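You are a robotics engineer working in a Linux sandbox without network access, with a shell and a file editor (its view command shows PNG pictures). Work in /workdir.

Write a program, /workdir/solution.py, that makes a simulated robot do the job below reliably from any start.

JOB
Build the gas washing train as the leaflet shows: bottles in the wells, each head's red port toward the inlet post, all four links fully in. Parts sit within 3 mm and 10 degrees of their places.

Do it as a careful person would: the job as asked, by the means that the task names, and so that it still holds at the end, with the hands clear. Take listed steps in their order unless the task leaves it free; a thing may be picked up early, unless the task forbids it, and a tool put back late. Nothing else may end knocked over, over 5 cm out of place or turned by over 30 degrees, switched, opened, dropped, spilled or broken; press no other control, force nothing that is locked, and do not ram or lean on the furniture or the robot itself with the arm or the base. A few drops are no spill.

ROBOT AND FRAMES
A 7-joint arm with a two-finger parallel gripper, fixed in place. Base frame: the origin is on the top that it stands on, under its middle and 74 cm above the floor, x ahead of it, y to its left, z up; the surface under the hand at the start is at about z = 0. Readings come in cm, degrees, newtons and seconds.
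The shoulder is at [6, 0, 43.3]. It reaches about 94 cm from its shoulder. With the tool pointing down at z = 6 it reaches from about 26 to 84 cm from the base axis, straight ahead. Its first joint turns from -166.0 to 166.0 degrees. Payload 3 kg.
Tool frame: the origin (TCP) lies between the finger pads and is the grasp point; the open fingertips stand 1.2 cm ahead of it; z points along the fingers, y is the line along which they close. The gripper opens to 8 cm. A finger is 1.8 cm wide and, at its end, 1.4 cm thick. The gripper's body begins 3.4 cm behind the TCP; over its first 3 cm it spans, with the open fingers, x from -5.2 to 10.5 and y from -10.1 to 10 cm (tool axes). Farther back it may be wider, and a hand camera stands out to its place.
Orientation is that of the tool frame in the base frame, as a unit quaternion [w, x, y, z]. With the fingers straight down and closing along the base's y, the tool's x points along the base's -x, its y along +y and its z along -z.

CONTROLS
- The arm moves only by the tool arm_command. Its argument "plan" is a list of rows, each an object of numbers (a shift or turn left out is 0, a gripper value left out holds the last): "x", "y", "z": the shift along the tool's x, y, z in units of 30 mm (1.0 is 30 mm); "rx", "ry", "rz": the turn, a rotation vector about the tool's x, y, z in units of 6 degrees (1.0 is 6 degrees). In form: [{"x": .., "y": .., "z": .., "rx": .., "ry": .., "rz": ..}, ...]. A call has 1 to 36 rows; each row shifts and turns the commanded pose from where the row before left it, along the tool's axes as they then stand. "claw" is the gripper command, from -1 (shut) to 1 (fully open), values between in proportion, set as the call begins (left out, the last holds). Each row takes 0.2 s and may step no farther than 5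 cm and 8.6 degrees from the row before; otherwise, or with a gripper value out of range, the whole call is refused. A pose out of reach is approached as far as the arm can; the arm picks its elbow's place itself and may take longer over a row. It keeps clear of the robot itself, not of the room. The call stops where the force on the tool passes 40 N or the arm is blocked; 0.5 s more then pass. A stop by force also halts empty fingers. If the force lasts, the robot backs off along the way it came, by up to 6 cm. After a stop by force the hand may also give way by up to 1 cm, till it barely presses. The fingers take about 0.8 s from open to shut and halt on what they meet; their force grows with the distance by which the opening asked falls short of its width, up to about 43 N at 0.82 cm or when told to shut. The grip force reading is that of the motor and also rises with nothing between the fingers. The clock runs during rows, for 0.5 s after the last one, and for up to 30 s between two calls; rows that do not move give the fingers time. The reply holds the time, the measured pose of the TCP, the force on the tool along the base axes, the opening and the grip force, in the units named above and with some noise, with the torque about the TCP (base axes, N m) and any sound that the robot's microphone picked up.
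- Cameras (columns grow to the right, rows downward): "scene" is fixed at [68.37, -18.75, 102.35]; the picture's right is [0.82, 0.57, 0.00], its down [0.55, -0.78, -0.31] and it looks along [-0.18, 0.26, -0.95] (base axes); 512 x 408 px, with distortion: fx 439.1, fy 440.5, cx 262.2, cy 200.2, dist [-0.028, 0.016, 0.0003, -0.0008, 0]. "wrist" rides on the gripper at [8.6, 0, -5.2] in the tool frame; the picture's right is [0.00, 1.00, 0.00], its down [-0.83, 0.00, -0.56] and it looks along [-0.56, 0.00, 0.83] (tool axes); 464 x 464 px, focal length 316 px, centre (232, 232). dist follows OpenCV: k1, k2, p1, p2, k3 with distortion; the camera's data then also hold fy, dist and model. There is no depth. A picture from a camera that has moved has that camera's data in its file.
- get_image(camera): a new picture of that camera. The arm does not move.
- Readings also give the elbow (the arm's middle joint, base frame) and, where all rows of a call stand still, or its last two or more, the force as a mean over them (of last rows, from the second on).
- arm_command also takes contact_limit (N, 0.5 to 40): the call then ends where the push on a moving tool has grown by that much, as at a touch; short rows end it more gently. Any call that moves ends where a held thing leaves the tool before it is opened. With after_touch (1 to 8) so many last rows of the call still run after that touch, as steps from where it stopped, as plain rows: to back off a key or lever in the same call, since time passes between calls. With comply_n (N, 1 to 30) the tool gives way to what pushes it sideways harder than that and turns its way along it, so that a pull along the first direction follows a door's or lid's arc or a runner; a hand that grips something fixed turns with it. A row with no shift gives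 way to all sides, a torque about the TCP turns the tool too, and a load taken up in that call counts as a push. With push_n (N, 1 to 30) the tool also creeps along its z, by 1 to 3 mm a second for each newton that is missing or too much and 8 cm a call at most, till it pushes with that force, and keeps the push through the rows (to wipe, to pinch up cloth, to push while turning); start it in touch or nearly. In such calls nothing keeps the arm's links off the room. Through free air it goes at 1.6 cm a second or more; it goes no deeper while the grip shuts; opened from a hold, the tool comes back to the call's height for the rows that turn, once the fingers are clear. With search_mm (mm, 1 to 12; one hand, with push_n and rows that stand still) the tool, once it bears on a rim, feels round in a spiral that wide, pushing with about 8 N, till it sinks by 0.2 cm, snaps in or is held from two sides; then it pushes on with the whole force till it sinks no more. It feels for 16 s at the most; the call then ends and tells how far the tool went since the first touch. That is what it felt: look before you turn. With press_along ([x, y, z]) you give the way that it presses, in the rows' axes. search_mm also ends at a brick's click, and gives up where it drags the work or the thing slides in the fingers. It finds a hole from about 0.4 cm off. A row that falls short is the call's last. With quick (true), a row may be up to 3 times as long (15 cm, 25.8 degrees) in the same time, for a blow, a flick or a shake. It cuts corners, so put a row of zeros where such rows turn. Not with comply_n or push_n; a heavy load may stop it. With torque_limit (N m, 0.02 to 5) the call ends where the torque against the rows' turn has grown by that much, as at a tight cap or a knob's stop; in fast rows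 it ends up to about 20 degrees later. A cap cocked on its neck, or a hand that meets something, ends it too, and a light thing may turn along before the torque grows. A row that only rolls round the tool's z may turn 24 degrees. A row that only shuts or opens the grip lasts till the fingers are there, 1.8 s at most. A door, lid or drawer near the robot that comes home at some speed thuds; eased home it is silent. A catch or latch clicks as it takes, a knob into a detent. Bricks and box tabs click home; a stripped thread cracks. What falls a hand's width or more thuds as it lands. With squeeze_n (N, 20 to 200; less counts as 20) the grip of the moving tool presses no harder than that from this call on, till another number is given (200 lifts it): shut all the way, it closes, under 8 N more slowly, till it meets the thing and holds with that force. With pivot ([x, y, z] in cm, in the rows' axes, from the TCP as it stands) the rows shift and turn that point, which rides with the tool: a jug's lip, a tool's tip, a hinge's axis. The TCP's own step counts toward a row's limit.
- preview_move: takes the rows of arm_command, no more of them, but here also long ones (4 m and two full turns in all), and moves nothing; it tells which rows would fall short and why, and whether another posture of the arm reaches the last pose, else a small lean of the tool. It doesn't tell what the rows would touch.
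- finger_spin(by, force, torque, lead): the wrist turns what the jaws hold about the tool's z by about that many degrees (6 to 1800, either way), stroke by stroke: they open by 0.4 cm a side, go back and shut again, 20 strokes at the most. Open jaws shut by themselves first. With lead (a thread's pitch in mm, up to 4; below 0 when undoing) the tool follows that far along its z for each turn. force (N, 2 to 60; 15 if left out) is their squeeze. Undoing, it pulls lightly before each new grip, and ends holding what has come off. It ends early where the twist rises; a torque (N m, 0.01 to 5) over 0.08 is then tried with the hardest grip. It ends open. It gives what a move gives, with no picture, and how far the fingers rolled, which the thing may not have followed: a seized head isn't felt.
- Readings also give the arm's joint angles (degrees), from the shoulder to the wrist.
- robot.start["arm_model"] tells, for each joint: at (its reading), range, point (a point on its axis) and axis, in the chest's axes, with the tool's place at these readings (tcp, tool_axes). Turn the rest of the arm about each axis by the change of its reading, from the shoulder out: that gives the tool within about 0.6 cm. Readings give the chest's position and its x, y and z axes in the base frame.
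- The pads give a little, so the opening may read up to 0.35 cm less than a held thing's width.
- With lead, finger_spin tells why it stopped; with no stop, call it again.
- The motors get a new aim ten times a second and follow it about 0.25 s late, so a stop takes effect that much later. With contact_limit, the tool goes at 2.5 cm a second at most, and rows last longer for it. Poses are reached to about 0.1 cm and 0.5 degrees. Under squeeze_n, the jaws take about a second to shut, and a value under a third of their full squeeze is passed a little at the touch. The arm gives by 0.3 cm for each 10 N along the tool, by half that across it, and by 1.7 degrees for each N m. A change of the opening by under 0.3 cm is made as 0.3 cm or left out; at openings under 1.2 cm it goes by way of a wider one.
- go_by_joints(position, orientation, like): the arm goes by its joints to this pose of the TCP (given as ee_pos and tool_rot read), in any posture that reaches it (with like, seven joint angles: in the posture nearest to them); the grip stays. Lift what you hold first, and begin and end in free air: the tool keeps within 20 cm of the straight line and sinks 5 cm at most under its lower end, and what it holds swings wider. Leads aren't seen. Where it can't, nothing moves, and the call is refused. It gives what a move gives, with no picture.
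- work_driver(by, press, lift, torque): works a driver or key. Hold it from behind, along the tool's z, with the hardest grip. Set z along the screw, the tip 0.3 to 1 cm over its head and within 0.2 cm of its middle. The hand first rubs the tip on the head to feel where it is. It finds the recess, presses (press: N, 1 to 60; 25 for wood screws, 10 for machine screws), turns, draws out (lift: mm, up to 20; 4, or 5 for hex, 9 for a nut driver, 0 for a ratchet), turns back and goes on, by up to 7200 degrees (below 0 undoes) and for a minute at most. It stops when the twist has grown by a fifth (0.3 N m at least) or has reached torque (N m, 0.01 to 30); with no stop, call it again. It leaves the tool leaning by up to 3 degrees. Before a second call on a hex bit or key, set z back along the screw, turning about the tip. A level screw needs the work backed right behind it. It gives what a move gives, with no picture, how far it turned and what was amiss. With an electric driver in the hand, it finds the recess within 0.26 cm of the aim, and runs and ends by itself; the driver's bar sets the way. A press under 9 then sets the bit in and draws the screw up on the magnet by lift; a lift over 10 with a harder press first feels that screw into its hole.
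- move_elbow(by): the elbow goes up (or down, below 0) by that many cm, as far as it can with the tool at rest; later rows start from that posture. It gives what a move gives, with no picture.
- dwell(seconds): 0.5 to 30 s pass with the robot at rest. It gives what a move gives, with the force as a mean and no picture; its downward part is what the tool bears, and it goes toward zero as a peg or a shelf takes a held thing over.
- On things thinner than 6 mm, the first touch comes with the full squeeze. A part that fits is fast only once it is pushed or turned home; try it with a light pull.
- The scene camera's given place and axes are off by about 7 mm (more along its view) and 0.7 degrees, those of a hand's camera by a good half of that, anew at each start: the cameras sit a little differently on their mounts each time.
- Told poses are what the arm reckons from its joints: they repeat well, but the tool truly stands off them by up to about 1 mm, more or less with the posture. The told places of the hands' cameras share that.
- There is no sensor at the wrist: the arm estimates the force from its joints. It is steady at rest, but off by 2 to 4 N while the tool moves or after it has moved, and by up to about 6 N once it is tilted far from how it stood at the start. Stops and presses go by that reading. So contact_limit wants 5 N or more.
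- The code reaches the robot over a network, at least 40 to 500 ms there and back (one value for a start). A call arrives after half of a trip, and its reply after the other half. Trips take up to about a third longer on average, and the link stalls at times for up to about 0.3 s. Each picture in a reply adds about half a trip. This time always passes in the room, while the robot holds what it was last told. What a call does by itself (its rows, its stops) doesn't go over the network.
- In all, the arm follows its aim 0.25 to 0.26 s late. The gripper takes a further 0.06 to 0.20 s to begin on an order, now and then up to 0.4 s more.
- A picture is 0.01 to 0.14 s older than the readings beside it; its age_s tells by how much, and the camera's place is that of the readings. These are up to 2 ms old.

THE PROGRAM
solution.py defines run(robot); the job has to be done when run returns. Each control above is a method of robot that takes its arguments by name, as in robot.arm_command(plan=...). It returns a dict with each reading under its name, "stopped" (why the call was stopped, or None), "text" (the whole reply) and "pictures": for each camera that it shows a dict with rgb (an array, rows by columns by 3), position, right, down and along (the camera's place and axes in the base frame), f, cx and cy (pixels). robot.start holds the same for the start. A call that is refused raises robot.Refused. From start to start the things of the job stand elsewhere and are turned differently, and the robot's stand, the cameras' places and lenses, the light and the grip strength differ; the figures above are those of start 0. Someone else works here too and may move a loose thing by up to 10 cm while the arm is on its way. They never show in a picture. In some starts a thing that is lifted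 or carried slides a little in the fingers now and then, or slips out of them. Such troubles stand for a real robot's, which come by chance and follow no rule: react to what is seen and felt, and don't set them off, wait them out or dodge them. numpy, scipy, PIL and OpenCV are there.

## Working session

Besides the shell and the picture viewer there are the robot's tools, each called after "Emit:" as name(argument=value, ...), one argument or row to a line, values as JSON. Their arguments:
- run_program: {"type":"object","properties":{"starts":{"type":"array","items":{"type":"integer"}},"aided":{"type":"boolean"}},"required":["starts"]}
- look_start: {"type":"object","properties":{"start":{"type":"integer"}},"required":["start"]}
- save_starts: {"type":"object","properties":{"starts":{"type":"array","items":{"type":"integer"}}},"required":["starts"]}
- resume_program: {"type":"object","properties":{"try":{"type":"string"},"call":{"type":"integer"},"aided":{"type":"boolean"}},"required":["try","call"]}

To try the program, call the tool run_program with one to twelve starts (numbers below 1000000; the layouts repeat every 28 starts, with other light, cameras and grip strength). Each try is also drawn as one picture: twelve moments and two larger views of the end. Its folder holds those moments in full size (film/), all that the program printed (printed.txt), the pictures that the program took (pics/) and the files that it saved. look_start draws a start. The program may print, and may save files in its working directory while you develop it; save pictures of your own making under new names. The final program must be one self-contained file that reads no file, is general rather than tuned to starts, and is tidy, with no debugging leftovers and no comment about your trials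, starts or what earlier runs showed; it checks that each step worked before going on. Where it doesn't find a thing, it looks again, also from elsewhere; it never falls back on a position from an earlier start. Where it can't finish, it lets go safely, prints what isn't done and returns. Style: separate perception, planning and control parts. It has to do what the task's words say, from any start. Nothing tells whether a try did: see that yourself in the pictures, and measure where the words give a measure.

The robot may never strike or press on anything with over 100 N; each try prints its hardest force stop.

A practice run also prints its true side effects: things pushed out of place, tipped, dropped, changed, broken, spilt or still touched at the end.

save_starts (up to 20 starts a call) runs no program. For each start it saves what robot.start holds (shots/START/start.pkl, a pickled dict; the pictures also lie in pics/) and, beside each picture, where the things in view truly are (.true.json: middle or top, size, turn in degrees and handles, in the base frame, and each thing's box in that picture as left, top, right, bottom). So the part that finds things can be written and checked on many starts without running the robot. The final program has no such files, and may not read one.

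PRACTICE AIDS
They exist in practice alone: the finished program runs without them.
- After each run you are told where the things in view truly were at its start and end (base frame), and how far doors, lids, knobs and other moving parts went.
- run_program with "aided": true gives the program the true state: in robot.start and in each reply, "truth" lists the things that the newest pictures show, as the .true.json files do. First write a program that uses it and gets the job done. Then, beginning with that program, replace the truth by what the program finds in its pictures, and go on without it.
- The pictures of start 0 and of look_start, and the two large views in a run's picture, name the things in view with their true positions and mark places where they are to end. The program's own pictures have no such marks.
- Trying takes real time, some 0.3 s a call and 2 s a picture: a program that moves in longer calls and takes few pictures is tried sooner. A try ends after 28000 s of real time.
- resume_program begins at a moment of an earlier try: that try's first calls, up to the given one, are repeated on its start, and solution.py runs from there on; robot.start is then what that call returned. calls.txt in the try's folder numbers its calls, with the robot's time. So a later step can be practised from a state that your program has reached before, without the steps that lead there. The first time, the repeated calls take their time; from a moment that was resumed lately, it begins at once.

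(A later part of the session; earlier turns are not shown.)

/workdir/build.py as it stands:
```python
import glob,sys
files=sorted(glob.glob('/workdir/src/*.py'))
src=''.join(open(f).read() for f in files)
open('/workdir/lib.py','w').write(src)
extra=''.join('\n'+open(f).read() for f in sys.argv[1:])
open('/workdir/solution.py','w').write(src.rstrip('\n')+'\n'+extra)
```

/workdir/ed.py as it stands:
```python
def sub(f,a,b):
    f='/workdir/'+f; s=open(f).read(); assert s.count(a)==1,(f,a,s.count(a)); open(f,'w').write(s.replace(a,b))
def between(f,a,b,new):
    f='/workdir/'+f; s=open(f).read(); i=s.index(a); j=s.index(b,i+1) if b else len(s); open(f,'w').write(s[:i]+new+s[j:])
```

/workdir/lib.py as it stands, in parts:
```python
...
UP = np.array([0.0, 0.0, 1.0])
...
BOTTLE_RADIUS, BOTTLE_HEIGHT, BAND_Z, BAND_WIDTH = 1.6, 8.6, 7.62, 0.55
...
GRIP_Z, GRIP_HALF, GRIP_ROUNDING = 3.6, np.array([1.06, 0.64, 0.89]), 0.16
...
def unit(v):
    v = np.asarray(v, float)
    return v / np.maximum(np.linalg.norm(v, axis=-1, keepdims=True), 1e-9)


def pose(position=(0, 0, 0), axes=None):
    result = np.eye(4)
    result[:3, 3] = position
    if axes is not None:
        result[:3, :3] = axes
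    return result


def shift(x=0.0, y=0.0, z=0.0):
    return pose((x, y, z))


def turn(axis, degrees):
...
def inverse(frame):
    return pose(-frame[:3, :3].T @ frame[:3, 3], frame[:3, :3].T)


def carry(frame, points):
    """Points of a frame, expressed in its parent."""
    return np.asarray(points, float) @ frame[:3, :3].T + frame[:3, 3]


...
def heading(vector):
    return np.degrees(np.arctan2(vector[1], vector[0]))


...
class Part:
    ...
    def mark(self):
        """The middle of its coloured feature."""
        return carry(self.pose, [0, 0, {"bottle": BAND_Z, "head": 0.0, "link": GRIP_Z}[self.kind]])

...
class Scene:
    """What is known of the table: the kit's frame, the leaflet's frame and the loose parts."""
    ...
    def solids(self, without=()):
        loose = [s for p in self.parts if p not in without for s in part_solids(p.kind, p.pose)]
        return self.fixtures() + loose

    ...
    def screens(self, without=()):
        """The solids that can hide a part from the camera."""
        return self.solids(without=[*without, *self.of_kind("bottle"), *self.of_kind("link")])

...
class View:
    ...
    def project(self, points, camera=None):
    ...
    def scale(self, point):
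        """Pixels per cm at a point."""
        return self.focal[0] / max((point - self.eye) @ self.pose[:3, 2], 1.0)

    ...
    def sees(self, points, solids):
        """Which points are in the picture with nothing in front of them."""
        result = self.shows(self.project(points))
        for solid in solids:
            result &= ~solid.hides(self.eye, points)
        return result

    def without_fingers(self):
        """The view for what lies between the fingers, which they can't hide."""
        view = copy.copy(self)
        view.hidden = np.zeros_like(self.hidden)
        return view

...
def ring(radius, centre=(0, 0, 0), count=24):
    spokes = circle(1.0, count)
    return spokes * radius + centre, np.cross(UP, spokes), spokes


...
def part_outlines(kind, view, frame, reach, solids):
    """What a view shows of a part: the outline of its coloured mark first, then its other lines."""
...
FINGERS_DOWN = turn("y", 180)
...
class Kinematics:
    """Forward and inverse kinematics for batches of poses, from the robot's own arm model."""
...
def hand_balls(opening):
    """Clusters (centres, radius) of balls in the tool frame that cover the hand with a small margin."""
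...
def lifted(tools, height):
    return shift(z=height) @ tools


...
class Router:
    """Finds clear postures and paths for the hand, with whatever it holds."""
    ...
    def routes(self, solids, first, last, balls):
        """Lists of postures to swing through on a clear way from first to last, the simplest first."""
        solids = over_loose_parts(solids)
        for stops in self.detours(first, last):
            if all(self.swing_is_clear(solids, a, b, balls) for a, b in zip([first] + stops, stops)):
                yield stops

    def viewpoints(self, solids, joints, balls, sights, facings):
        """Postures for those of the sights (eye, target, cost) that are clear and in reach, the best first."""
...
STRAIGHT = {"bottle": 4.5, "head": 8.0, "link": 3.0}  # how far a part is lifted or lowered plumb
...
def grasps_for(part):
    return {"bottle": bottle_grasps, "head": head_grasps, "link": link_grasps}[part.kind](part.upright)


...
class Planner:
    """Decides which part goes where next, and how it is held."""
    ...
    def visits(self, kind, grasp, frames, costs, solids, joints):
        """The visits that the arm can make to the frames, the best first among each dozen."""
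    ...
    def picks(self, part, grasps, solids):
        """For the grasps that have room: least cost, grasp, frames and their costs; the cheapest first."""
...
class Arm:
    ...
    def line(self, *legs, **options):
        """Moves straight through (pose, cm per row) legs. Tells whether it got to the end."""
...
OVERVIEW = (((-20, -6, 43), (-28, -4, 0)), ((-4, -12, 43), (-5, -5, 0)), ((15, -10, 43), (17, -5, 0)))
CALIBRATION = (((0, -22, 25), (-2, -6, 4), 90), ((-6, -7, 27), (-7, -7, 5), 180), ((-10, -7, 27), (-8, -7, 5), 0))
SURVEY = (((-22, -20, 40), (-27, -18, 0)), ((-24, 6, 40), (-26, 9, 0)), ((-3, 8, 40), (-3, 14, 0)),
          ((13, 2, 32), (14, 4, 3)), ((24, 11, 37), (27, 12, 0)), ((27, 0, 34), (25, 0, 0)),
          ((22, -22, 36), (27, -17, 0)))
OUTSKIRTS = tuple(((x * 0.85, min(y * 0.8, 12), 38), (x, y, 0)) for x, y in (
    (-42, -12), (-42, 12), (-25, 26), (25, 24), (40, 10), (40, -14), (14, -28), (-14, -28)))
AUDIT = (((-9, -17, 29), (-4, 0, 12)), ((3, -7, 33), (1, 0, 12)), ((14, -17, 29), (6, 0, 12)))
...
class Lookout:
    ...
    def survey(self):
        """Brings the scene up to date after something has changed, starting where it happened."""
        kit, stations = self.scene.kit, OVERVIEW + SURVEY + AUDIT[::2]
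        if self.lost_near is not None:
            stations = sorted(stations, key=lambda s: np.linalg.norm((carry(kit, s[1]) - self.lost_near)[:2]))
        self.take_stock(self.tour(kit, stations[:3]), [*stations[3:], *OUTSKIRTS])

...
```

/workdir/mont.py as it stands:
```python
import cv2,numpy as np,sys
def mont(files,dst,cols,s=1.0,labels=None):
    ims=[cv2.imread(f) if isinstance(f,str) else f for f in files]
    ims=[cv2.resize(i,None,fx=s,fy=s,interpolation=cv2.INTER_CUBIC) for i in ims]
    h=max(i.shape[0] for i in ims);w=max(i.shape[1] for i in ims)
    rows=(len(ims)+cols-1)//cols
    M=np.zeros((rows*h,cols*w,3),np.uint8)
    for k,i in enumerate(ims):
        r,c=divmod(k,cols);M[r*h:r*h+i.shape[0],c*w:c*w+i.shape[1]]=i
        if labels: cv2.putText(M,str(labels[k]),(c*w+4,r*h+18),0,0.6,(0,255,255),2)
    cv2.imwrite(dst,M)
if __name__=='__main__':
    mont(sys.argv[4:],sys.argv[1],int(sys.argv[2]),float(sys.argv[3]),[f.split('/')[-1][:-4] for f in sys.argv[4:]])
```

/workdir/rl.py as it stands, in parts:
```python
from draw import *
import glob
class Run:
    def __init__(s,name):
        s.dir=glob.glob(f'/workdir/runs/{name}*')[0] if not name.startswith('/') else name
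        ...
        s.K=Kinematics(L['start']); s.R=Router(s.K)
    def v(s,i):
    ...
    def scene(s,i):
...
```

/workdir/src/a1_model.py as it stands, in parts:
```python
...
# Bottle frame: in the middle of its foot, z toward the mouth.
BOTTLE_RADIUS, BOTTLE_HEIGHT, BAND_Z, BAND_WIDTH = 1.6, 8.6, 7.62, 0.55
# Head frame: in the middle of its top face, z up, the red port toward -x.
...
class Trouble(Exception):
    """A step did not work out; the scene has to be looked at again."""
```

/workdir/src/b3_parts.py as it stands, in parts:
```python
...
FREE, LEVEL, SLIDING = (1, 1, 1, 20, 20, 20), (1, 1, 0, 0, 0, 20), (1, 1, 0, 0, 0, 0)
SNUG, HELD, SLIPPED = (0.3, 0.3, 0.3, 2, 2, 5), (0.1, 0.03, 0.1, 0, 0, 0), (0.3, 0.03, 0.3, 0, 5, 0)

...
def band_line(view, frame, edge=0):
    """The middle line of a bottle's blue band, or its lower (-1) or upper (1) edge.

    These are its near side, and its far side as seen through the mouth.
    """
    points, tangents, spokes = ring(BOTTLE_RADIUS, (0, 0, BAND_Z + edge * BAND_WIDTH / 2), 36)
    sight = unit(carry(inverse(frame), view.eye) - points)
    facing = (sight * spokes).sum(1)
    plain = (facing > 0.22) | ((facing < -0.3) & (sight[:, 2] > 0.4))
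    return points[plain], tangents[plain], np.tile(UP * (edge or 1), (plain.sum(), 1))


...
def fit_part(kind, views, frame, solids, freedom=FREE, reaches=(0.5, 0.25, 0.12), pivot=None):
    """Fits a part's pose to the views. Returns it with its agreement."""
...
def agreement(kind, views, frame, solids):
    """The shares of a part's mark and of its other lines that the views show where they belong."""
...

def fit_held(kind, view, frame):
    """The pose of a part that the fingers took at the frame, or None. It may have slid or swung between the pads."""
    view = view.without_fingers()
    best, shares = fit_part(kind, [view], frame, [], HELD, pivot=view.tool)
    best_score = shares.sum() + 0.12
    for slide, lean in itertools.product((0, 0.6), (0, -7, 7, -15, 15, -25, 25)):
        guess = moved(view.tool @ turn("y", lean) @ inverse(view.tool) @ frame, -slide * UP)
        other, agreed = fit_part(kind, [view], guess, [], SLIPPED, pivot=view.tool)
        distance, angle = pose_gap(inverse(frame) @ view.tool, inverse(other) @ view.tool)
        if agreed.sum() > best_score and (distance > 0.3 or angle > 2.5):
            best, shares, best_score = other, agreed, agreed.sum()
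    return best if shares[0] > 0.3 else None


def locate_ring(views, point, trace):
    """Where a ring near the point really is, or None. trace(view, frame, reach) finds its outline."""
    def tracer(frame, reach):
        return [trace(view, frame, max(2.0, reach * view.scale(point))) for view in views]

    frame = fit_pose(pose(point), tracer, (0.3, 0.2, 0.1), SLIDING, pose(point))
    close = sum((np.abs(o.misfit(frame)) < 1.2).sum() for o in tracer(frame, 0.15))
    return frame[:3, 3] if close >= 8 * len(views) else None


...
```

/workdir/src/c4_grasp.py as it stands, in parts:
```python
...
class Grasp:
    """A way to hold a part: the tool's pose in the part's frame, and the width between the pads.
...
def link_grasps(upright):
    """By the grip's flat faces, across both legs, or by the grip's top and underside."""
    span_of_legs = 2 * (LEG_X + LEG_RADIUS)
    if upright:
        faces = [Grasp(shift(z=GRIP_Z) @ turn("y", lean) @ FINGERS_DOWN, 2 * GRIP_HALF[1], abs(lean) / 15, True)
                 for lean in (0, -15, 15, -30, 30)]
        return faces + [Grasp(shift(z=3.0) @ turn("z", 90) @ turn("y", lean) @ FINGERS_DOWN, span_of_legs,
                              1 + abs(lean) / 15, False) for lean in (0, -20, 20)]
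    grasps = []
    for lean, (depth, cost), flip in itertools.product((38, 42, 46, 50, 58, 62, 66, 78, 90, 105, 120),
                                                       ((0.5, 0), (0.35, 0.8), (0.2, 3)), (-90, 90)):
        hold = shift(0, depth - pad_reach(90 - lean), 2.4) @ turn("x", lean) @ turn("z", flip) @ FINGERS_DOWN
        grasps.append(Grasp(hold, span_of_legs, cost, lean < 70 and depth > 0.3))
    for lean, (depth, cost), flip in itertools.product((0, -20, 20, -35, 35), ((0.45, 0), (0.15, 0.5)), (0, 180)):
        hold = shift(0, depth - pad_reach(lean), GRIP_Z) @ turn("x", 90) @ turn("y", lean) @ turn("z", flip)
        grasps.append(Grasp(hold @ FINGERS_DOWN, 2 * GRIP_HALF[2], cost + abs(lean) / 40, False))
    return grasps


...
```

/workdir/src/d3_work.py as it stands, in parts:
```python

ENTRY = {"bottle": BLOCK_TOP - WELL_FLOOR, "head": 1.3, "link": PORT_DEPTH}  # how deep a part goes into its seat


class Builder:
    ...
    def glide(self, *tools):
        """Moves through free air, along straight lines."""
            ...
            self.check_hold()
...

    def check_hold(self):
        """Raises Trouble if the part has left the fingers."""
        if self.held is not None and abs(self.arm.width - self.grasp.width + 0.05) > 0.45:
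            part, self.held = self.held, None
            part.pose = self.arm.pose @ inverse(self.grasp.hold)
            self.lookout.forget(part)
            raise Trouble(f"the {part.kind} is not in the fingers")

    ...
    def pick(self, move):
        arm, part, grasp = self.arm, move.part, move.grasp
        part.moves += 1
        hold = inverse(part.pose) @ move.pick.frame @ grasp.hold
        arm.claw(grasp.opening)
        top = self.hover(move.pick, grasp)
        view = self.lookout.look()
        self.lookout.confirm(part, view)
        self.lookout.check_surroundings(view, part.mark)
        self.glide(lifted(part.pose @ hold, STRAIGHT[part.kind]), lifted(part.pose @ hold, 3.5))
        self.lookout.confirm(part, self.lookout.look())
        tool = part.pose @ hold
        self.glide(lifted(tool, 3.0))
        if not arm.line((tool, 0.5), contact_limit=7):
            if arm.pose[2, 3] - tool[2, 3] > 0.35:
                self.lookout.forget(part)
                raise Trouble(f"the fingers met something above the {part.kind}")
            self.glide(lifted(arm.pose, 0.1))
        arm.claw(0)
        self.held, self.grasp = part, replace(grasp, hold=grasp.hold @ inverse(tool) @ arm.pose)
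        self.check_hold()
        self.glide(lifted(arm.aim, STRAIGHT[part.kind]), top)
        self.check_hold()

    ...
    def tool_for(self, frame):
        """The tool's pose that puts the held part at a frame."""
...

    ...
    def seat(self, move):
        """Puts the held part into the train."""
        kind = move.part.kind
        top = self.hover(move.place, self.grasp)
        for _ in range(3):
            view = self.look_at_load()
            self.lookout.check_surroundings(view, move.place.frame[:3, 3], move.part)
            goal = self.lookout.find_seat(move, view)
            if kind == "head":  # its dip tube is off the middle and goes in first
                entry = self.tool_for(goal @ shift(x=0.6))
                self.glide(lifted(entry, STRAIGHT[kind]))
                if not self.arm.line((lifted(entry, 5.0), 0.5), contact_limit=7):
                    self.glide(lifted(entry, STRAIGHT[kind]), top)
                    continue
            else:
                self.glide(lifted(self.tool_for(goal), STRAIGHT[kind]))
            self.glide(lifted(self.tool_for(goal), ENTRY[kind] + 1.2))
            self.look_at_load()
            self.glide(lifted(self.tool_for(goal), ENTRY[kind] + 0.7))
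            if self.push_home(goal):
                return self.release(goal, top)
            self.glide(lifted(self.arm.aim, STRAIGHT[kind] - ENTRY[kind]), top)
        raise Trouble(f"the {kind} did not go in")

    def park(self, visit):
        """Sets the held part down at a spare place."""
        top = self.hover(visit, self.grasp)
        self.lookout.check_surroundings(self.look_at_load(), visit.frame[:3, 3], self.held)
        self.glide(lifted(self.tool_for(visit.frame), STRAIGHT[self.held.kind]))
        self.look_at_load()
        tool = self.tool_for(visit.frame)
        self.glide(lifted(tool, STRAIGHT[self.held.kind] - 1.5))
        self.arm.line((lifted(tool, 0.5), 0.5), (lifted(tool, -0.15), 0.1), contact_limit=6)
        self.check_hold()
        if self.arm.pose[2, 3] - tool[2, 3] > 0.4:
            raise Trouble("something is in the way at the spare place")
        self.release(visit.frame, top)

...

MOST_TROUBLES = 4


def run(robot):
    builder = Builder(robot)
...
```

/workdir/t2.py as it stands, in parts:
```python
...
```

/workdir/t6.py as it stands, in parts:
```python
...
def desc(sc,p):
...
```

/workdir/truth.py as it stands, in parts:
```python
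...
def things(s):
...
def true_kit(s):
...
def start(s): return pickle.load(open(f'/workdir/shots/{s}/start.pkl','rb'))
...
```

```bash
cd /workdir && python3 - <<'EOF'
from ed import *
f='src/b3_parts.py'
between(f,'def fit_held','def locate_ring','''def fit_held(kind, view, frame):
    """The pose of a part that the fingers took at the frame, or None. It may have slid or swung between the pads."""
    view = view.without_fingers()
    across = view.tool[:3, 1]
    level = unit(np.cross(across, UP))
    pivot = pose(view.tool[:3, 3], np.c_[level, across, np.cross(level, across)])
    best, shares = fit_part(kind, [view], frame, [], HELD, pivot=pivot)
    if shares[0] > 0.66:
        return best
    best_score = shares.sum() + 0.12
    for slide, lean in itertools.product((0, 0.4, 0.8, 1.2), (0, -7, 7, -15, 15, -25, 25)):
        guess = pivot @ shift(z=-slide) @ turn("y", lean) @ inverse(pivot) @ frame
        other, agreed = fit_part(kind, [view], guess, [], SLIPPED, pivot=pivot)
        if agreed.sum() > best_score and agreed[0] > shares[0]:
            best, best_score = other, agreed.sum()
    return best if agreement(kind, [view], best, [])[0] > 0.4 else None


''')
sub(f,"(0.1, 0.03, 0.1, 0, 0, 0), (0.3, 0.03, 0.3, 0, 5, 0)","(0.02, 0.02, 0.1, 0, 0, 0), (0.05, 0.02, 0.3, 0, 5, 0)")
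EOF
python3 build.py dev.py; python3 t2.py 011_start3 012_start4
```

```text
19 l [0.79 0.7 ] d [0.01 0.02] -0.0 err [-0.07 -0.01 -0.03] t0/0
20 l [0.79 0.4 ] d [ 0.01 -0.  ] 0.0 err [-0.03  0.01 -0.01] t0/0
24 b [0.82 0.43] d [ 0.01 -0.02] -0.0 err [-0.11 -0.01 -0.02] t0/0
25 b [0.87 0.61] d [ 0.01 -0.09] 0.0 err [-0.01  0.06 -0.06] t0/0
29 b [0.93 0.52] d [ 0.04 -0.07] 0.0 err [-0.01  0.05 -0.12] t0/0
30 b [0.73 0.52] d [ 0.06 -0.05] -0.0 err [ 0.03  0.04 -0.07] t0/1
34 b [0.85 0.35] d [ 0.01 -0.05] -0.0 err [-0.14 -0.02 -0.12] t0/0
35 b [0.87 0.54] d [ 0.01 -0.11] 0.0 err [-0.01  0.07 -0.12] t0/1
39 b [0.9  0.48] d [ 0.04 -0.04] 0.0 err [-0.01 -0.02 -0.08] t0/0
40 b [0.83 0.52] d [ 0.13 -0.13] -1.4 err [ 0.1   0.07 -0.16] t1/1
44 h [0.79 0.3 ] d [-0.   -0.03] -0.0 err [-0.06  0.02 -0.05] t0/0
45 h [0.83 0.33] d [0. 0.] 0.0 err [-0.06 -0.03 -0.03] t0/0
49 h [0.83 0.34] d [-0.   -0.03] 0.0 err [-0.01 -0.02  0.02] t1/1
50 h [0.83 0.39] d [-0.01  0.01] -0.0 err [-0.05 -0.04 -0.04] t0/1
54 h [0.83 0.3 ] d [ 0.   -0.02] -0.0 err [-0.03  0.01 -0.01] t0/0
55 h [0.83 0.33] d [ 0.01 -0.01] -0.0 err [-0.12 -0.09  0.01] t0/1
59 h [0.71 0.4 ] d [-0.   -0.02] -0.0 err [-0.12  0.05 -0.04] t0/0
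60 h [0.83 0.41] d [-0.01  0.01] 0.0 err [ 0.03  0.02 -0.05] t0/1
64 l [0.79 0.5 ] d [0.01 0.01] -0.0 err [-0.17  0.01 -0.03] t0/0
65 l [0.79 0.5 ] d [0.   0.01] 0.0 err [-0.    0.04 -0.06] t0/0
73 l [0.79 0.67] d [0.   0.02] 0.0 err [-0.02 -0.02 -0.05] t0/0
74 l [0.79 0.57] d [0.   0.02] -0.0 err [ 0.05 -0.08 -0.02] t0/0
78 l [0.79 0.52] d [ 0.01 -0.02] -0.0 err [ 0.03 -0.05 -0.09] t0/0
79 l [0.79 0.67] d [-0.    0.01] -0.0 err [ 0.06 -0.09 -0.01] t0/0
80 l [0.79 0.71] d [-0.    0.02] 0.0 err [ 0.04 -0.    0.  ] t0/0
87 l [0.68 0.55] d [ 0. -0.] 0.0 err [0.03 0.02 0.01] t0/0
88 l [0.68 0.4 ] d [ 0.   -0.01] -0.0 err [ 0.09  0.04 -0.07] t0/0
92 l [0.71 0.65] d [ 0.   -0.02] 0.0 err [-0.02  0.    0.03] t0/0
93 l [0.79 0.75] d [ 0.   -0.02] 0.0 err [ 0.07 -0.03  0.04] t0/0
94 l [0.79 0.76] d [0. 0.] -0.0 err [ 0.02 -0.03 -0.06] t0/0
20 l [0.71 0.65] d [0.01 0.05] 0.0 err [ 0.03 -0.07 -0.04] t0/0
26 b [0.76 0.36] d [ 0.01 -0.02] 0.0 err [-0.07 -0.03 -0.08] t0/0
27 b [0.8  0.52] d [ 0.01 -0.1 ] 0.0 err [-0.08  0.02 -0.09] t0/0
31 b [0.81 0.44] d [ 0.02 -0.03] -0.0 err [-0.14 -0.05 -0.08] t0/0
32 b [0.79 0.36] d [ 0.02 -0.03] -0.0 err [-0.13 -0.07 -0.11] t0/0
36 b [0.88 0.35] d [ 0.   -0.03] -0.0 err [-0.22  0.03 -0.05] t0/0
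37 b [0.81 0.48] d [-0.02 -0.11] 0.0 err [-0.15  0.07 -0.13] t0/0
41 b [0.82 0.5 ] d [ 0.01 -0.03] 0.0 err [-0.12 -0.   -0.11] t0/0
42 b [0.84 0.48] d [ 0.01 -0.08] -0.0 err [-0.05  0.   -0.1 ] t0/0
46 h [0.83 0.38] d [0.01 0.  ] -0.0 err [-0.11 -0.02 -0.05] t0/0
47 h [0.83 0.27] d [-0. -0.] 0.0 err [ 0.04 -0.04 -0.15] t0/0
51 head NONE
52 h [0.58 0.12] d [-0. -0.] 0.0 err [ 0.43  0.37 -0.04] t0/2
56 h [0.83 0.33] d [0.   0.02] -0.0 err [-0.09 -0.02 -0.15] t0/0
57 h [0.83 0.47] d [ 0.04 -0.06] -4.2 err [ 0.07 -0.11 -0.1 ] t5/5
58 h [0.83 0.43] d [-0.   -0.08] -14.0 err [ 0.08 -0.05 -0.08] t17/18
59 h [0.62 0.26] d [-0.03 -0.12] -17.1 err [-0.1  -0.09 -0.21] t17/12
```

```bash
cd /workdir && cat > t4.py <<'EOF'
from t2 import *
import sys,lib
from scipy.optimize import least_squares
D=[]
for name in sys.argv[1:]:
    r=Run(name); ev=[e for e in r.L['events'] if e[0]=='held' and e[2]=='bottle'][::2]
    for e,i,kind,f0,f1 in ev:
        v=r.v(i).without_fingers(); o=part_outlines(kind,v,f0,.2,[])[0]; D.append((v,f0,o))
def res(x):
    out=[]
    for k,(v,f0,o) in enumerate(D):
        P=o.points.copy(); P[:,:2]*=x[0]/1.6; P[:,2]=np.where(P[:,2]>BAND_Z,x[1],x[2])
        f=v.tool@shift(x[3+2*k],x[4+2*k],0)@inverse(v.tool)@f0
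        out.append(((v.project(carry(f,P))-o.pixels)*o.normals).sum(1))
    return np.r_[np.concatenate(out),x[3:]/.05]
s=least_squares(res,np.r_[1.6,7.9,7.35,np.zeros(2*len(D))],loss='cauchy',f_scale=.5); print(s.x.round(3).tolist())
EOF
python3 t4.py 011_start3 ; python3 t4.py 012_start4
```

```text
[1.615, 7.957, 7.366, 0.026, 0.009, -0.017, 0.033, -0.016, -0.002, 0.029, 0.05]
[1.626, 7.946, 7.363, 0.011, 0.005, 0.01, -0.008, -0.025, 0.025, -0.002, 0.027]
```

```bash
cd /workdir && python3 - <<'EOF'
from ed import *
sub('src/a1_model.py',"BOTTLE_RADIUS, BOTTLE_HEIGHT, BAND_Z, BAND_WIDTH = 1.6, 8.6, 7.62, 0.55","BOTTLE_RADIUS, BOTTLE_HEIGHT, BAND_RADIUS, BAND_Z, BAND_WIDTH = 1.6, 8.6, 1.62, 7.65, 0.6")
sub('src/b3_parts.py',"ring(BOTTLE_RADIUS, (0, 0, BAND_Z + edge","ring(BAND_RADIUS, (0, 0, BAND_Z + edge")
f='src/d3_work.py'
sub(f,'''    def check_hold(self):''','''    def lower(self, *tools):
        """Moves down along straight lines, feeling for anything in the way."""
        if not self.arm.line(*[(tool, 0.5) for tool in tools], contact_limit=8):
            self.check_hold()
            raise Trouble("something was touched on the way down")

    def check_hold(self):''')
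sub(f,"self.glide(lifted(part.pose @ hold, STRAIGHT[part.kind]), lifted(part.pose @ hold, 3.5))","self.lower(lifted(part.pose @ hold, STRAIGHT[part.kind]), lifted(part.pose @ hold, 3.5))")
sub(f,"self.glide(lifted(entry, STRAIGHT[kind]))\n","self.lower(lifted(entry, STRAIGHT[kind]))\n")
sub(f,"self.glide(lifted(self.tool_for(goal), STRAIGHT[kind]))","self.lower(lifted(self.tool_for(goal), STRAIGHT[kind]))")
sub(f,"self.glide(lifted(self.tool_for(goal), ENTRY[kind] + 1.2))","self.lower(lifted(self.tool_for(goal), ENTRY[kind] + 1.2))")
sub(f,"self.glide(lifted(self.tool_for(goal), ENTRY[kind] + 0.7))","self.lower(lifted(self.tool_for(goal), ENTRY[kind] + 0.7))")
sub(f,"self.glide(lifted(self.tool_for(visit.frame), STRAIGHT[self.held.kind]))","self.lower(lifted(self.tool_for(visit.frame), STRAIGHT[self.held.kind]))")
sub(f,"self.glide(lifted(tool, STRAIGHT[self.held.kind] - 1.5))","self.lower(lifted(tool, STRAIGHT[self.held.kind] - 1.5))")
sub(f,"MOST_TROUBLES = 4\n\n\n","")
sub(f,"# how deep a part goes into its seat\n","# how deep a part goes into its seat\nMOST_TROUBLES = 6\n")
EOF
python3 build.py dev.py; (python3 t6.py 1 6 7 9 11 > o1.txt 2>&1 &) ; python3 t6.py 13 17 20 23 24 > o2.txt 2>&1; sleep 20; cat o1.txt o2.txt | grep -v "tilt0 -> SEAT.*routes [0-9] [0-9]"
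```

```text
1 link (0.1,-8.6,1.0) tilt0 -> park(12.0,9.5,1.0) w1.3 lean 0/0 cost 0.0 0.8 0.5 routes 1 1 1.1s
1 bottle (-0.8,11.4,1.7) tilt81 -> park(-15.9,-7.3,2.6) w3.2 lean 9/0 cost 0.6 0.4 4.5 routes 1 2 4.2s
1 bottle (-15.9,-7.3,2.6) tilt90 -> SEAT w3.2 lean 52/38 cost 0.6 1.7 0.9 routes 2 3 2.9s
1 bottle (-32.1,6.3,1.6) tilt90 -> park(-22.8,-7.3,2.6) w3.2 lean 30/30 cost 0.6 1.8 1.1 routes 2 2 3.6s
1 bottle (-22.8,-7.3,2.6) tilt90 -> SEAT w3.2 lean 32/58 cost 0.5 1.9 1.3 routes 2 2 2.8s
1 link (-8.4,-7.8,1.0) tilt0 -> park(-18.0,-7.5,1.0) w1.3 lean 30/30 cost 2.0 1.8 1.0 routes 1 1 1.6s
1 STUCK [('link', '(32.4,-1.4,1.0)', 93)]
6 link (2.0,-6.8,1.0) tilt0 -> park(12.0,9.5,1.0) w1.3 lean 0/0 cost 0.0 2.2 0.8 routes 1 1 0.6s
6 link (-7.4,-9.2,1.0) tilt0 -> park(-6.0,-15.7,1.0) w4.4 lean 0/0 cost 1.0 0.3 0.7 routes 1 1 0.7s
6 bottle (-14.2,12.8,1.6) tilt90 -> park(-17.2,7.0,2.6) w3.2 lean 0/0 cost 0.6 0.1 0.6 routes 1 2 1.6s
6 bottle (-17.2,7.0,2.6) tilt90 -> SEAT w3.2 lean 40/50 cost 0.5 1.6 2.3 routes 2 3 1.0s
6 link (-19.7,-7.7,1.0) tilt0 -> park(-25.0,-3.0,1.0) w1.3 lean 30/30 cost 2.0 2.3 0.8 routes 1 1 1.2s
6 done 16 moves 16s
7 bottle (-32.2,-14.7,1.6) tilt90 -> park(-28.7,-9.6,2.6) w3.2 lean 30/30 cost 0.6 2.0 2.9 routes 1 2 2.3s
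7 bottle (-28.7,-9.6,2.6) tilt90 -> SEAT w3.2 lean 26/64 cost 0.5 2.1 1.4 routes 2 3 1.1s
7 link (-12.1,-16.8,1.1) tilt96 -> park(-21.5,-15.7,1.0) w4.4 lean 30/66 cost 0.0 0.9 1.7 routes 2 3 1.1s
7 done 14 moves 19s
9 STUCK [('link', '(-4.1,-17.6,0.7)', 84), ('link', '(-21.6,-16.4,1.3)', 83)]
11 bottle (0.3,11.4,1.5) tilt69 -> park(-29.3,7.0,2.6) w3.2 lean 6/15 cost 0.0 0.3 0.9 routes 1 2 2.0s
11 bottle (-9.5,11.5,1.5) tilt77 -> park(-19.4,-6.7,2.6) w3.2 lean 13/0 cost 0.6 1.1 3.1 routes 2 2 2.1s
11 bottle (-19.4,-6.7,2.6) tilt90 -> SEAT w3.2 lean 26/64 cost 0.5 2.1 1.6 routes 2 3 1.1s
11 bottle (-29.3,7.0,2.6) tilt90 -> SEAT w3.2 lean 26/64 cost 0.5 1.6 2.3 routes 2 3 1.1s
11 link (-2.5,-19.9,1.6) tilt90 -> park(-21.5,-15.7,1.0) w4.4 lean 24/66 cost 0.0 1.2 1.6 routes 3 3 1.1s
11 done 15 moves 19s
13 STUCK [('link', '(17.5,-9.0,1.0)', 0), ('link', '(31.6,7.2,1.0)', 73)]
17 link (-5.6,-6.7,1.0) tilt0 -> park(-18.0,7.0,1.0) w4.4 lean 0/0 cost 1.0 0.2 0.4 routes 1 3 1.6s
17 link (2.2,-8.1,1.0) tilt0 -> park(12.0,9.5,1.0) w1.3 lean 15/15 cost 1.0 0.5 0.5 routes 2 3 1.7s
17 bottle (-31.2,4.7,1.6) tilt90 -> park(-21.3,-0.2,2.6) w3.2 lean 15/15 cost 0.0 1.3 1.7 routes 2 2 5.0s
17 bottle (-21.3,-0.2,2.6) tilt90 -> SEAT w3.2 lean 40/50 cost 0.5 0.9 1.0 routes 2 3 4.5s
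17 link (-14.8,-17.6,1.6) tilt90 -> park(-19.5,-8.7,1.6) w1.8 lean 0/0 cost 0.0 0.5 0.5 routes 2 1 1.2s
17 link (-19.5,-8.7,1.6) tilt90 -> park(-21.5,-11.0,1.0) w4.4 lean 32/58 cost 0.0 1.5 1.4 routes 3 3 1.2s
17 STUCK [('link', '(31.4,-22.7,0.6)', 90)]
20 link (15.2,-17.8,1.6) tilt90 -> park(12.0,-15.7,1.0) w4.4 lean 32/58 cost 0.0 2.1 1.6 routes 3 3 1.2s
20 STUCK [('link', '(-3.5,-6.3,1.0)', 0), ('link', '(-15.8,-16.4,1.5)', 102)]
23 link (7.9,7.4,1.0) tilt0 -> park(-21.5,9.5,1.0) w1.3 lean 0/0 cost 0.0 0.4 0.9 routes 1 2 0.9s
23 bottle (-32.2,8.8,1.6) tilt90 -> park(-21.3,-0.2,2.6) w3.2 lean 0/0 cost 0.3 1.2 2.3 routes 1 2 3.6s
23 bottle (-21.3,-0.2,2.6) tilt90 -> SEAT w3.2 lean 32/58 cost 0.5 1.2 1.2 routes 2 3 2.8s
23 STUCK [('link', '(-4.2,-6.8,1.0)', 0), ('link', '(18.6,14.5,0.8)', 76)]
24 bottle (-5.2,11.7,1.6) tilt90 -> park(-21.3,-0.2,2.6) w3.2 lean 0/0 cost 0.3 1.3 2.2 routes 1 2 2.4s
24 bottle (-21.3,-0.2,2.6) tilt90 -> SEAT w3.2 lean 26/64 cost 0.5 1.0 1.4 routes 2 3 1.8s
24 STUCK [('link', '(13.4,11.3,0.7)', 87)]
```

```bash
cd /workdir && cat > t5.py <<'EOF'
from draw import *
import sys
ims=[]
for s in map(int,sys.argv[1:]):
    sc=pickle.load(open(f'scenes/{s}.pkl','rb')); k,V=survey(s)
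    for p in sc.parts:
        if p.kind=='link' and not p.upright:
            q=inverse(sc.kit)@p.pose; c=carry(p.pose,[0,0,2.25])
            t=min([t for t in things(s) if t['name']=='tube link'],key=lambda t:np.linalg.norm(c-t['centre']))
            print(s,'grip',carry(q,[0,0,3.6]),'x',q[:3,0],'y',q[:3,1],'z',q[:3,2],p.level,'| truth',np.array(t['centre'])-c,t['centre'][2],t['tilt'],t['size'])
            W=sorted([v for v in V if v.sees(c,sc.screens())],key=lambda v:-v.scale(c))[:3]; size=240
            for v in W:
                qq=v.project(c); z=size/(10*v.scale(c)); M=np.array([[z,0,size/2-z*qq[0]],[0,z,size/2-z*qq[1]]])
                ims.append(cv2.warpAffine(v.rgb[...,::-1].copy(),M,(size,size),flags=cv2.INTER_CUBIC))
            ims+=[np.zeros((size,size,3),np.uint8)]*(3-len(W))
mont(ims,'v/a.png',6,1.0,None)
EOF
python3 t5.py 1 7 9 11 13 17 20 23 24
```

```text
1 grip [33.12  2.16  0.83] x [-0.94  0.21  0.27] y [ 0.27 -0.01  0.96] z [ 0.2   0.98 -0.05] False | truth [-0.04  0.08 -0.  ] 0.9 90 [4.6, 1.3, 4.5]
7 grip [-11.44 -20.34   0.75] x [ 0.98  0.18 -0.03] y [ 0.05 -0.1   0.99] z [ 0.17 -0.98 -0.11] False | truth [0.04 0.   0.17] 1.1 101 [4.6, 1.3, 4.5]
9 grip [ -7.32 -19.03   1.05] x [ 0.34 -0.86 -0.39] y [ 0.24 -0.32  0.92] z [-0.91 -0.4   0.1 ] False | truth [-0.17  0.14  0.2 ] 1.2 92 [4.6, 1.3, 4.5]
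9 grip [-25.18 -16.68   1.7 ] x [ 0.1  -0.99  0.08] y [0.11 0.09 0.99] z [-0.99 -0.09  0.12] False | truth [-0.06  0.13  0.07] 1.7 90 [4.6, 1.3, 4.5]
11 grip [ -2.81 -16.36   1.64] x [ 1.   0.1 -0. ] y [-0.  0. -1.] z [-0.1  1.   0. ] True | truth [ 0.05 -0.04 -0.05] 1.7 90 [4.6, 1.3, 4.5]
13 grip [28.93  4.99  2.03] x [ 0.5  -0.77 -0.39] y [ 0.47 -0.14  0.87] z [-0.73 -0.62  0.29] False | truth [-0.04  0.05  0.06] 1.7 90 [4.6, 1.3, 4.5]
17 grip [-17.46 -15.25   1.64] x [ 0.66  0.75 -0.  ] y [-0. -0. -1.] z [-0.75  0.66  0.  ] True | truth [0.07 0.04 0.06] 1.7 90 [4.6, 1.3, 4.5]
17 grip [ 27.87 -23.2    0.64] x [-0.14  0.99 -0.  ] y [-0. -0. -1.] z [-0.99 -0.14  0.  ] True | truth [-0.09  0.12  0.06] 0.7 90 [4.6, 1.3, 4.5]
20 grip [ 12.43 -15.48   1.64] x [ 0.65  0.76 -0.  ] y [-0. -0. -1.] z [-0.76  0.65  0.  ] True | truth [ 0.02  0.04 -0.02] 1.7 90 [4.6, 1.3, 4.5]
20 grip [-16.22 -19.88   0.72] x [ 0.99 -0.11 -0.04] y [ 0.02 -0.21  0.98] z [-0.12 -0.97 -0.21] False | truth [0.04 0.09 0.01] 1.1 102 [4.6, 1.3, 4.5]
23 grip [20.69 11.74  1.62] x [ 0.8   0.56 -0.21] y [0.03 0.32 0.95] z [ 0.59 -0.77  0.24] False | truth [-0.14 -0.05 -0.01] 1.3 74 [4.6, 1.3, 4.5]
24 grip [12.42 14.72  0.94] x [-0.93 -0.27  0.25] y [0.26 0.02 0.97] z [-0.27  0.96  0.06] False | truth [-0.14  0.    0.04] 0.9 90 [4.6, 1.3, 4.5]
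```

View /workdir/v/a.png

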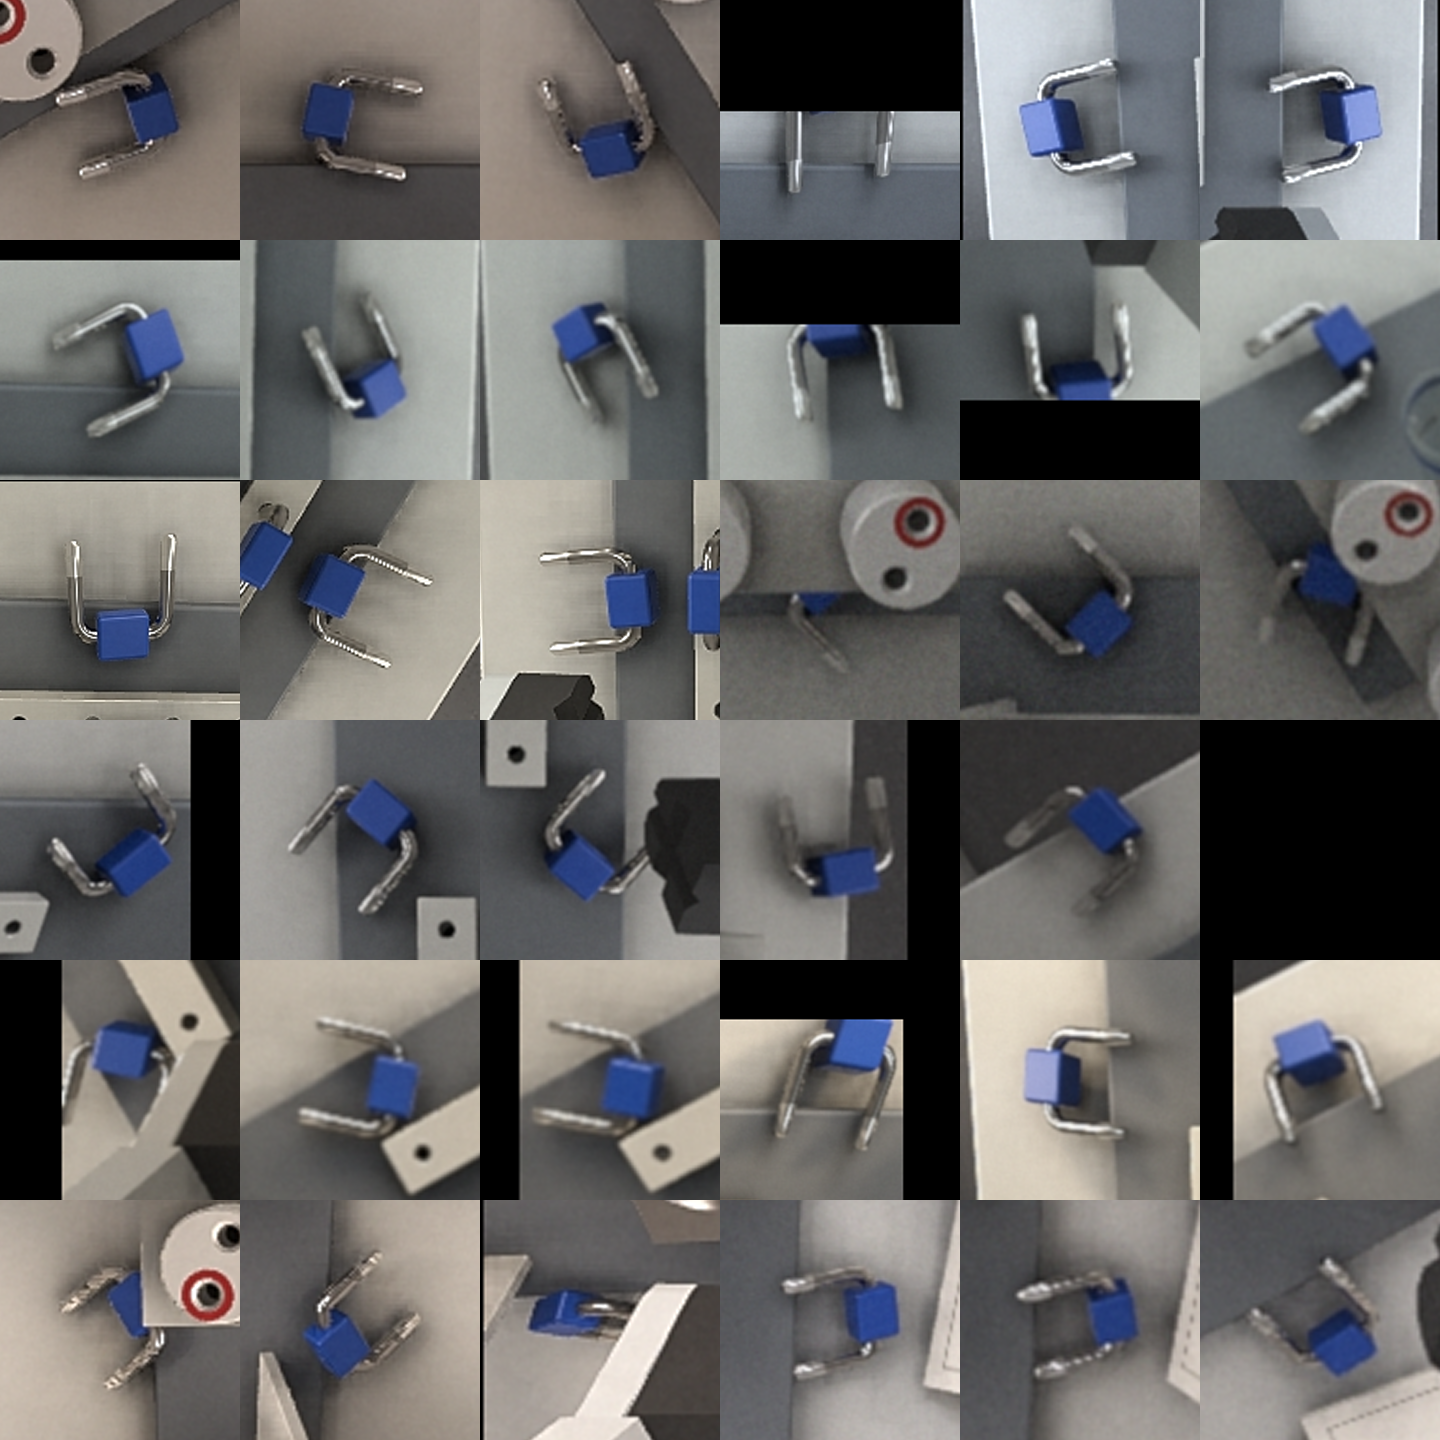

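```bash
cd /workdir && cat > t8.py <<'EOF'
from t6 import *
for s in map(int,sys.argv[1:]):
    sc,q=pickle.load(open(f'scenes/stuck{s}.pkl','rb')); K=Kinematics(start(s)); P=Planner(Router(K),sc)
    for p in sc.parts:
        if p.seated: continue
        sol=sc.solids(without=[p]); G=grasps_for(p); O=P.picks(p,G,sol)
        print(s,desc(sc,p.pose),'tilt %.0f'%p.tilt,'base',p.mark,'r %.0f'%np.hypot(*p.mark[:2]),len(G),'grasps; room',len(O))
        for b,g,fr,c in O[:40]:
            v=next(P.visits(p.kind,g,fr,c,sol,q),None)
            if v is not None: print('   w%.1f adv%d cost %.1f crowd %.1f lean %.0f'%(g.width,g.advances,g.cost,c.min(),lean(fr[c.argmin()]@g.hold)),v and '%.1f'%v.cost)
EOF
python3 t8.py 1 9 13 17 20 23 24 | awk '/grasps/{n=0} n++<5'
```

```text
1 (32.4,-1.4,1.0) tilt 93 base [87.61 15.74  0.83] r 89 86 grasps; room 7
9 (-4.1,-17.6,0.7) tilt 84 base [40.69 33.1   1.14] r 52 86 grasps; room 3
   w1.8 adv0 cost 1.0 crowd 0.8 lean 43 1.0
   w1.8 adv0 cost 1.4 crowd 0.5 lean 13 0.8
   w1.8 adv0 cost 1.4 crowd 0.5 lean 13 0.7
9 (-21.6,-16.4,1.3) tilt 83 base [26.4  22.14  1.79] r 34 86 grasps; room 10
   w1.8 adv0 cost 0.5 crowd 0.5 lean 8 1.2
   w1.8 adv0 cost 0.5 crowd 0.5 lean 8 1.2
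   w1.8 adv0 cost 1.0 crowd 0.5 lean 17 1.4
   w1.8 adv0 cost 1.0 crowd 0.5 lean 17 1.0
13 (17.5,-9.0,1.0) tilt 0 base [72.   -0.31  4.6 ] r 72 8 grasps; room 0
13 (31.6,7.2,1.0) tilt 73 base [83.45 13.72  2.03] r 85 86 grasps; room 0
17 (31.4,-22.7,0.6) tilt 90 base [87.35 -9.51  0.64] r 88 86 grasps; room 22
20 (-3.5,-6.3,1.0) tilt 0 base [56.    7.37  4.68] r 56 8 grasps; room 0
20 (-15.8,-16.4,1.5) tilt 102 base [43.3 -6.2  0.8] r 44 86 grasps; room 28
   w4.4 adv0 cost 0.0 crowd 0.2 lean 18 0.6
   w4.4 adv0 cost 0.0 crowd 0.2 lean 18 0.8
   w4.4 adv0 cost 0.0 crowd 0.3 lean 24 1.0
   w4.4 adv0 cost 0.0 crowd 0.3 lean 24 0.6
23 (-4.2,-6.8,1.0) tilt 0 base [55.36  1.86  4.61] r 55 8 grasps; room 0
23 (18.6,14.5,0.8) tilt 76 base [80.24 20.41  1.63] r 83 86 grasps; room 1
24 (13.4,11.3,0.7) tilt 87 base [66.98 28.3   0.94] r 73 86 grasps; room 0
```

```bash
cd /workdir && python3 - <<'EOF'
from ed import *
f='src/c4_grasp.py'
sub(f,'''        faces = [Grasp(shift(z=GRIP_Z) @ turn("y", lean) @ FINGERS_DOWN, 2 * GRIP_HALF[1], abs(lean) / 15, True)
                 for lean in (0, -15, 15, -30, 30)]
''','''        faces = [Grasp(shift(z=GRIP_Z) @ turn("y", lean) @ shift(z=rise) @ FINGERS_DOWN, 2 * GRIP_HALF[1],
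                       abs(lean) / 15 + rise, True) for lean in (0, -15, 15, -30, 30) for rise in (0, 1.1)]
''')
sub(f,"grasps.append(Grasp(hold, span_of_legs, cost, lean < 70 and depth > 0.3))","grasps.append(Grasp(hold, span_of_legs, cost + max(0, 58 - abs(lean - 45) * 0 - lean) * 0, lean < 70 and depth > 0.3))".replace(" + max(0, 58 - abs(lean - 45) * 0 - lean) * 0",""))
EOF
python3 build.py dev.py; cat > t7.py <<'EOF'
from truth import *
for s in range(28):
    st=start(s); K=Kinematics(st); R=Router(K); sc=Scene(); sc.kit=kit=true_kit(s); q=np.array(st['joint angles'],float); balls=hand_balls(8); sol=sc.solids(); out=''
    for eye,target,*facing in OVERVIEW+CALIBRATION+SURVEY+OUTSKIRTS+AUDIT:
        eye,target=carry(kit,eye),carry(kit,target); outward=unit(eye*[1,1,0])
        sights=[(eye+a*outward+b*UP,target,(abs(a)+b)/8) for a,b in((0,0),(-6,0),(6,0),(0,5),(-13,0))]
        facings=[heading(kit[:3,0])+f+d for f in facing for d in(0,-30,30)] or range(0,360,30); c='-'
        for j in itertools.islice(R.viewpoints(sol,q,balls,sights,facings),4):
            c='x'; r=next(R.routes(sol,q,j,balls),None)
            if r: c=str(len(r)); q=j; break
        out+=c
    print(s,'kit',kit[:2,3],'%.0f'%heading(kit[:3,0]),out[:3],out[3:6],out[6:13],out[13:21],out[21:],flush=True)
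EOF
time python3 t7.py
```

```text
0 kit [59.5 13.7] 0 111 111 1112111 11131111 111
1 kit [54.5 13.7] 0 111 111 1111111 11131111 111
2 kit [54.5  8.7] 0 111 111 1111111 11121111 111
3 kit [ 51.75 -32.36] -45 111 113 1111111 11132111 111
4 kit [59.5  8.7] 0 211 111 1111111 11121111 111
5 kit [59.5 13.7] 0 111 112 1112111 11131111 111
6 kit [59.5  8.7] 0 111 111 1111111 11121111 111
7 kit [ 51.75 -32.36] -45 111 113 1111111 11132111 111
8 kit [39.46 44.7 ] 45 111 111 1111111 11132111 111
9 kit [32.36 51.75] 45 111 111 1112111 11131111 111
10 kit [54.5  8.7] 0 111 111 1111111 11121111 111
11 kit [39.46 44.7 ] 45 111 111 1111111 11132111 111
12 kit [59.5 13.7] 0 111 112 1112111 11131111 111
13 kit [54.5  8.7] 0 111 111 1111111 11121111 111
14 kit [54.5  8.7] 0 111 111 1111111 11121111 111
15 kit [32.36 51.75] 45 111 111 1112111 11131111 111
16 kit [59.5  3.7] 0 211 111 1111111 11122111 111
17 kit [59.5 13.7] 0 111 112 1112111 11131111 111
18 kit [54.5 13.7] 0 211 111 1111111 11131111 111
19 kit [35.91 48.23] 45 111 111 1111111 11131111 111
20 kit [59.5 13.7] 0 211 111 1112111 11131111 111
21 kit [59.5 13.7] 0 111 111 1112111 11131111 111
22 kit [39.46 44.7 ] 45 111 111 1111111 11132111 111
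23 kit [59.5  8.7] 0 111 111 1111111 11121111 111
24 kit [54.5 13.7] 0 111 111 1111111 11131111 111
25 kit [39.46 44.7 ] 45 111 111 1111111 11132111 111
26 kit [59.5 13.7] 0 111 111 1112111 11131111 111
27 kit [ 44.7  -39.46] -45 111 112 1111111 11132111 111
real	0m49.688s
user	0m49.730s
sys	0m0.091s
```

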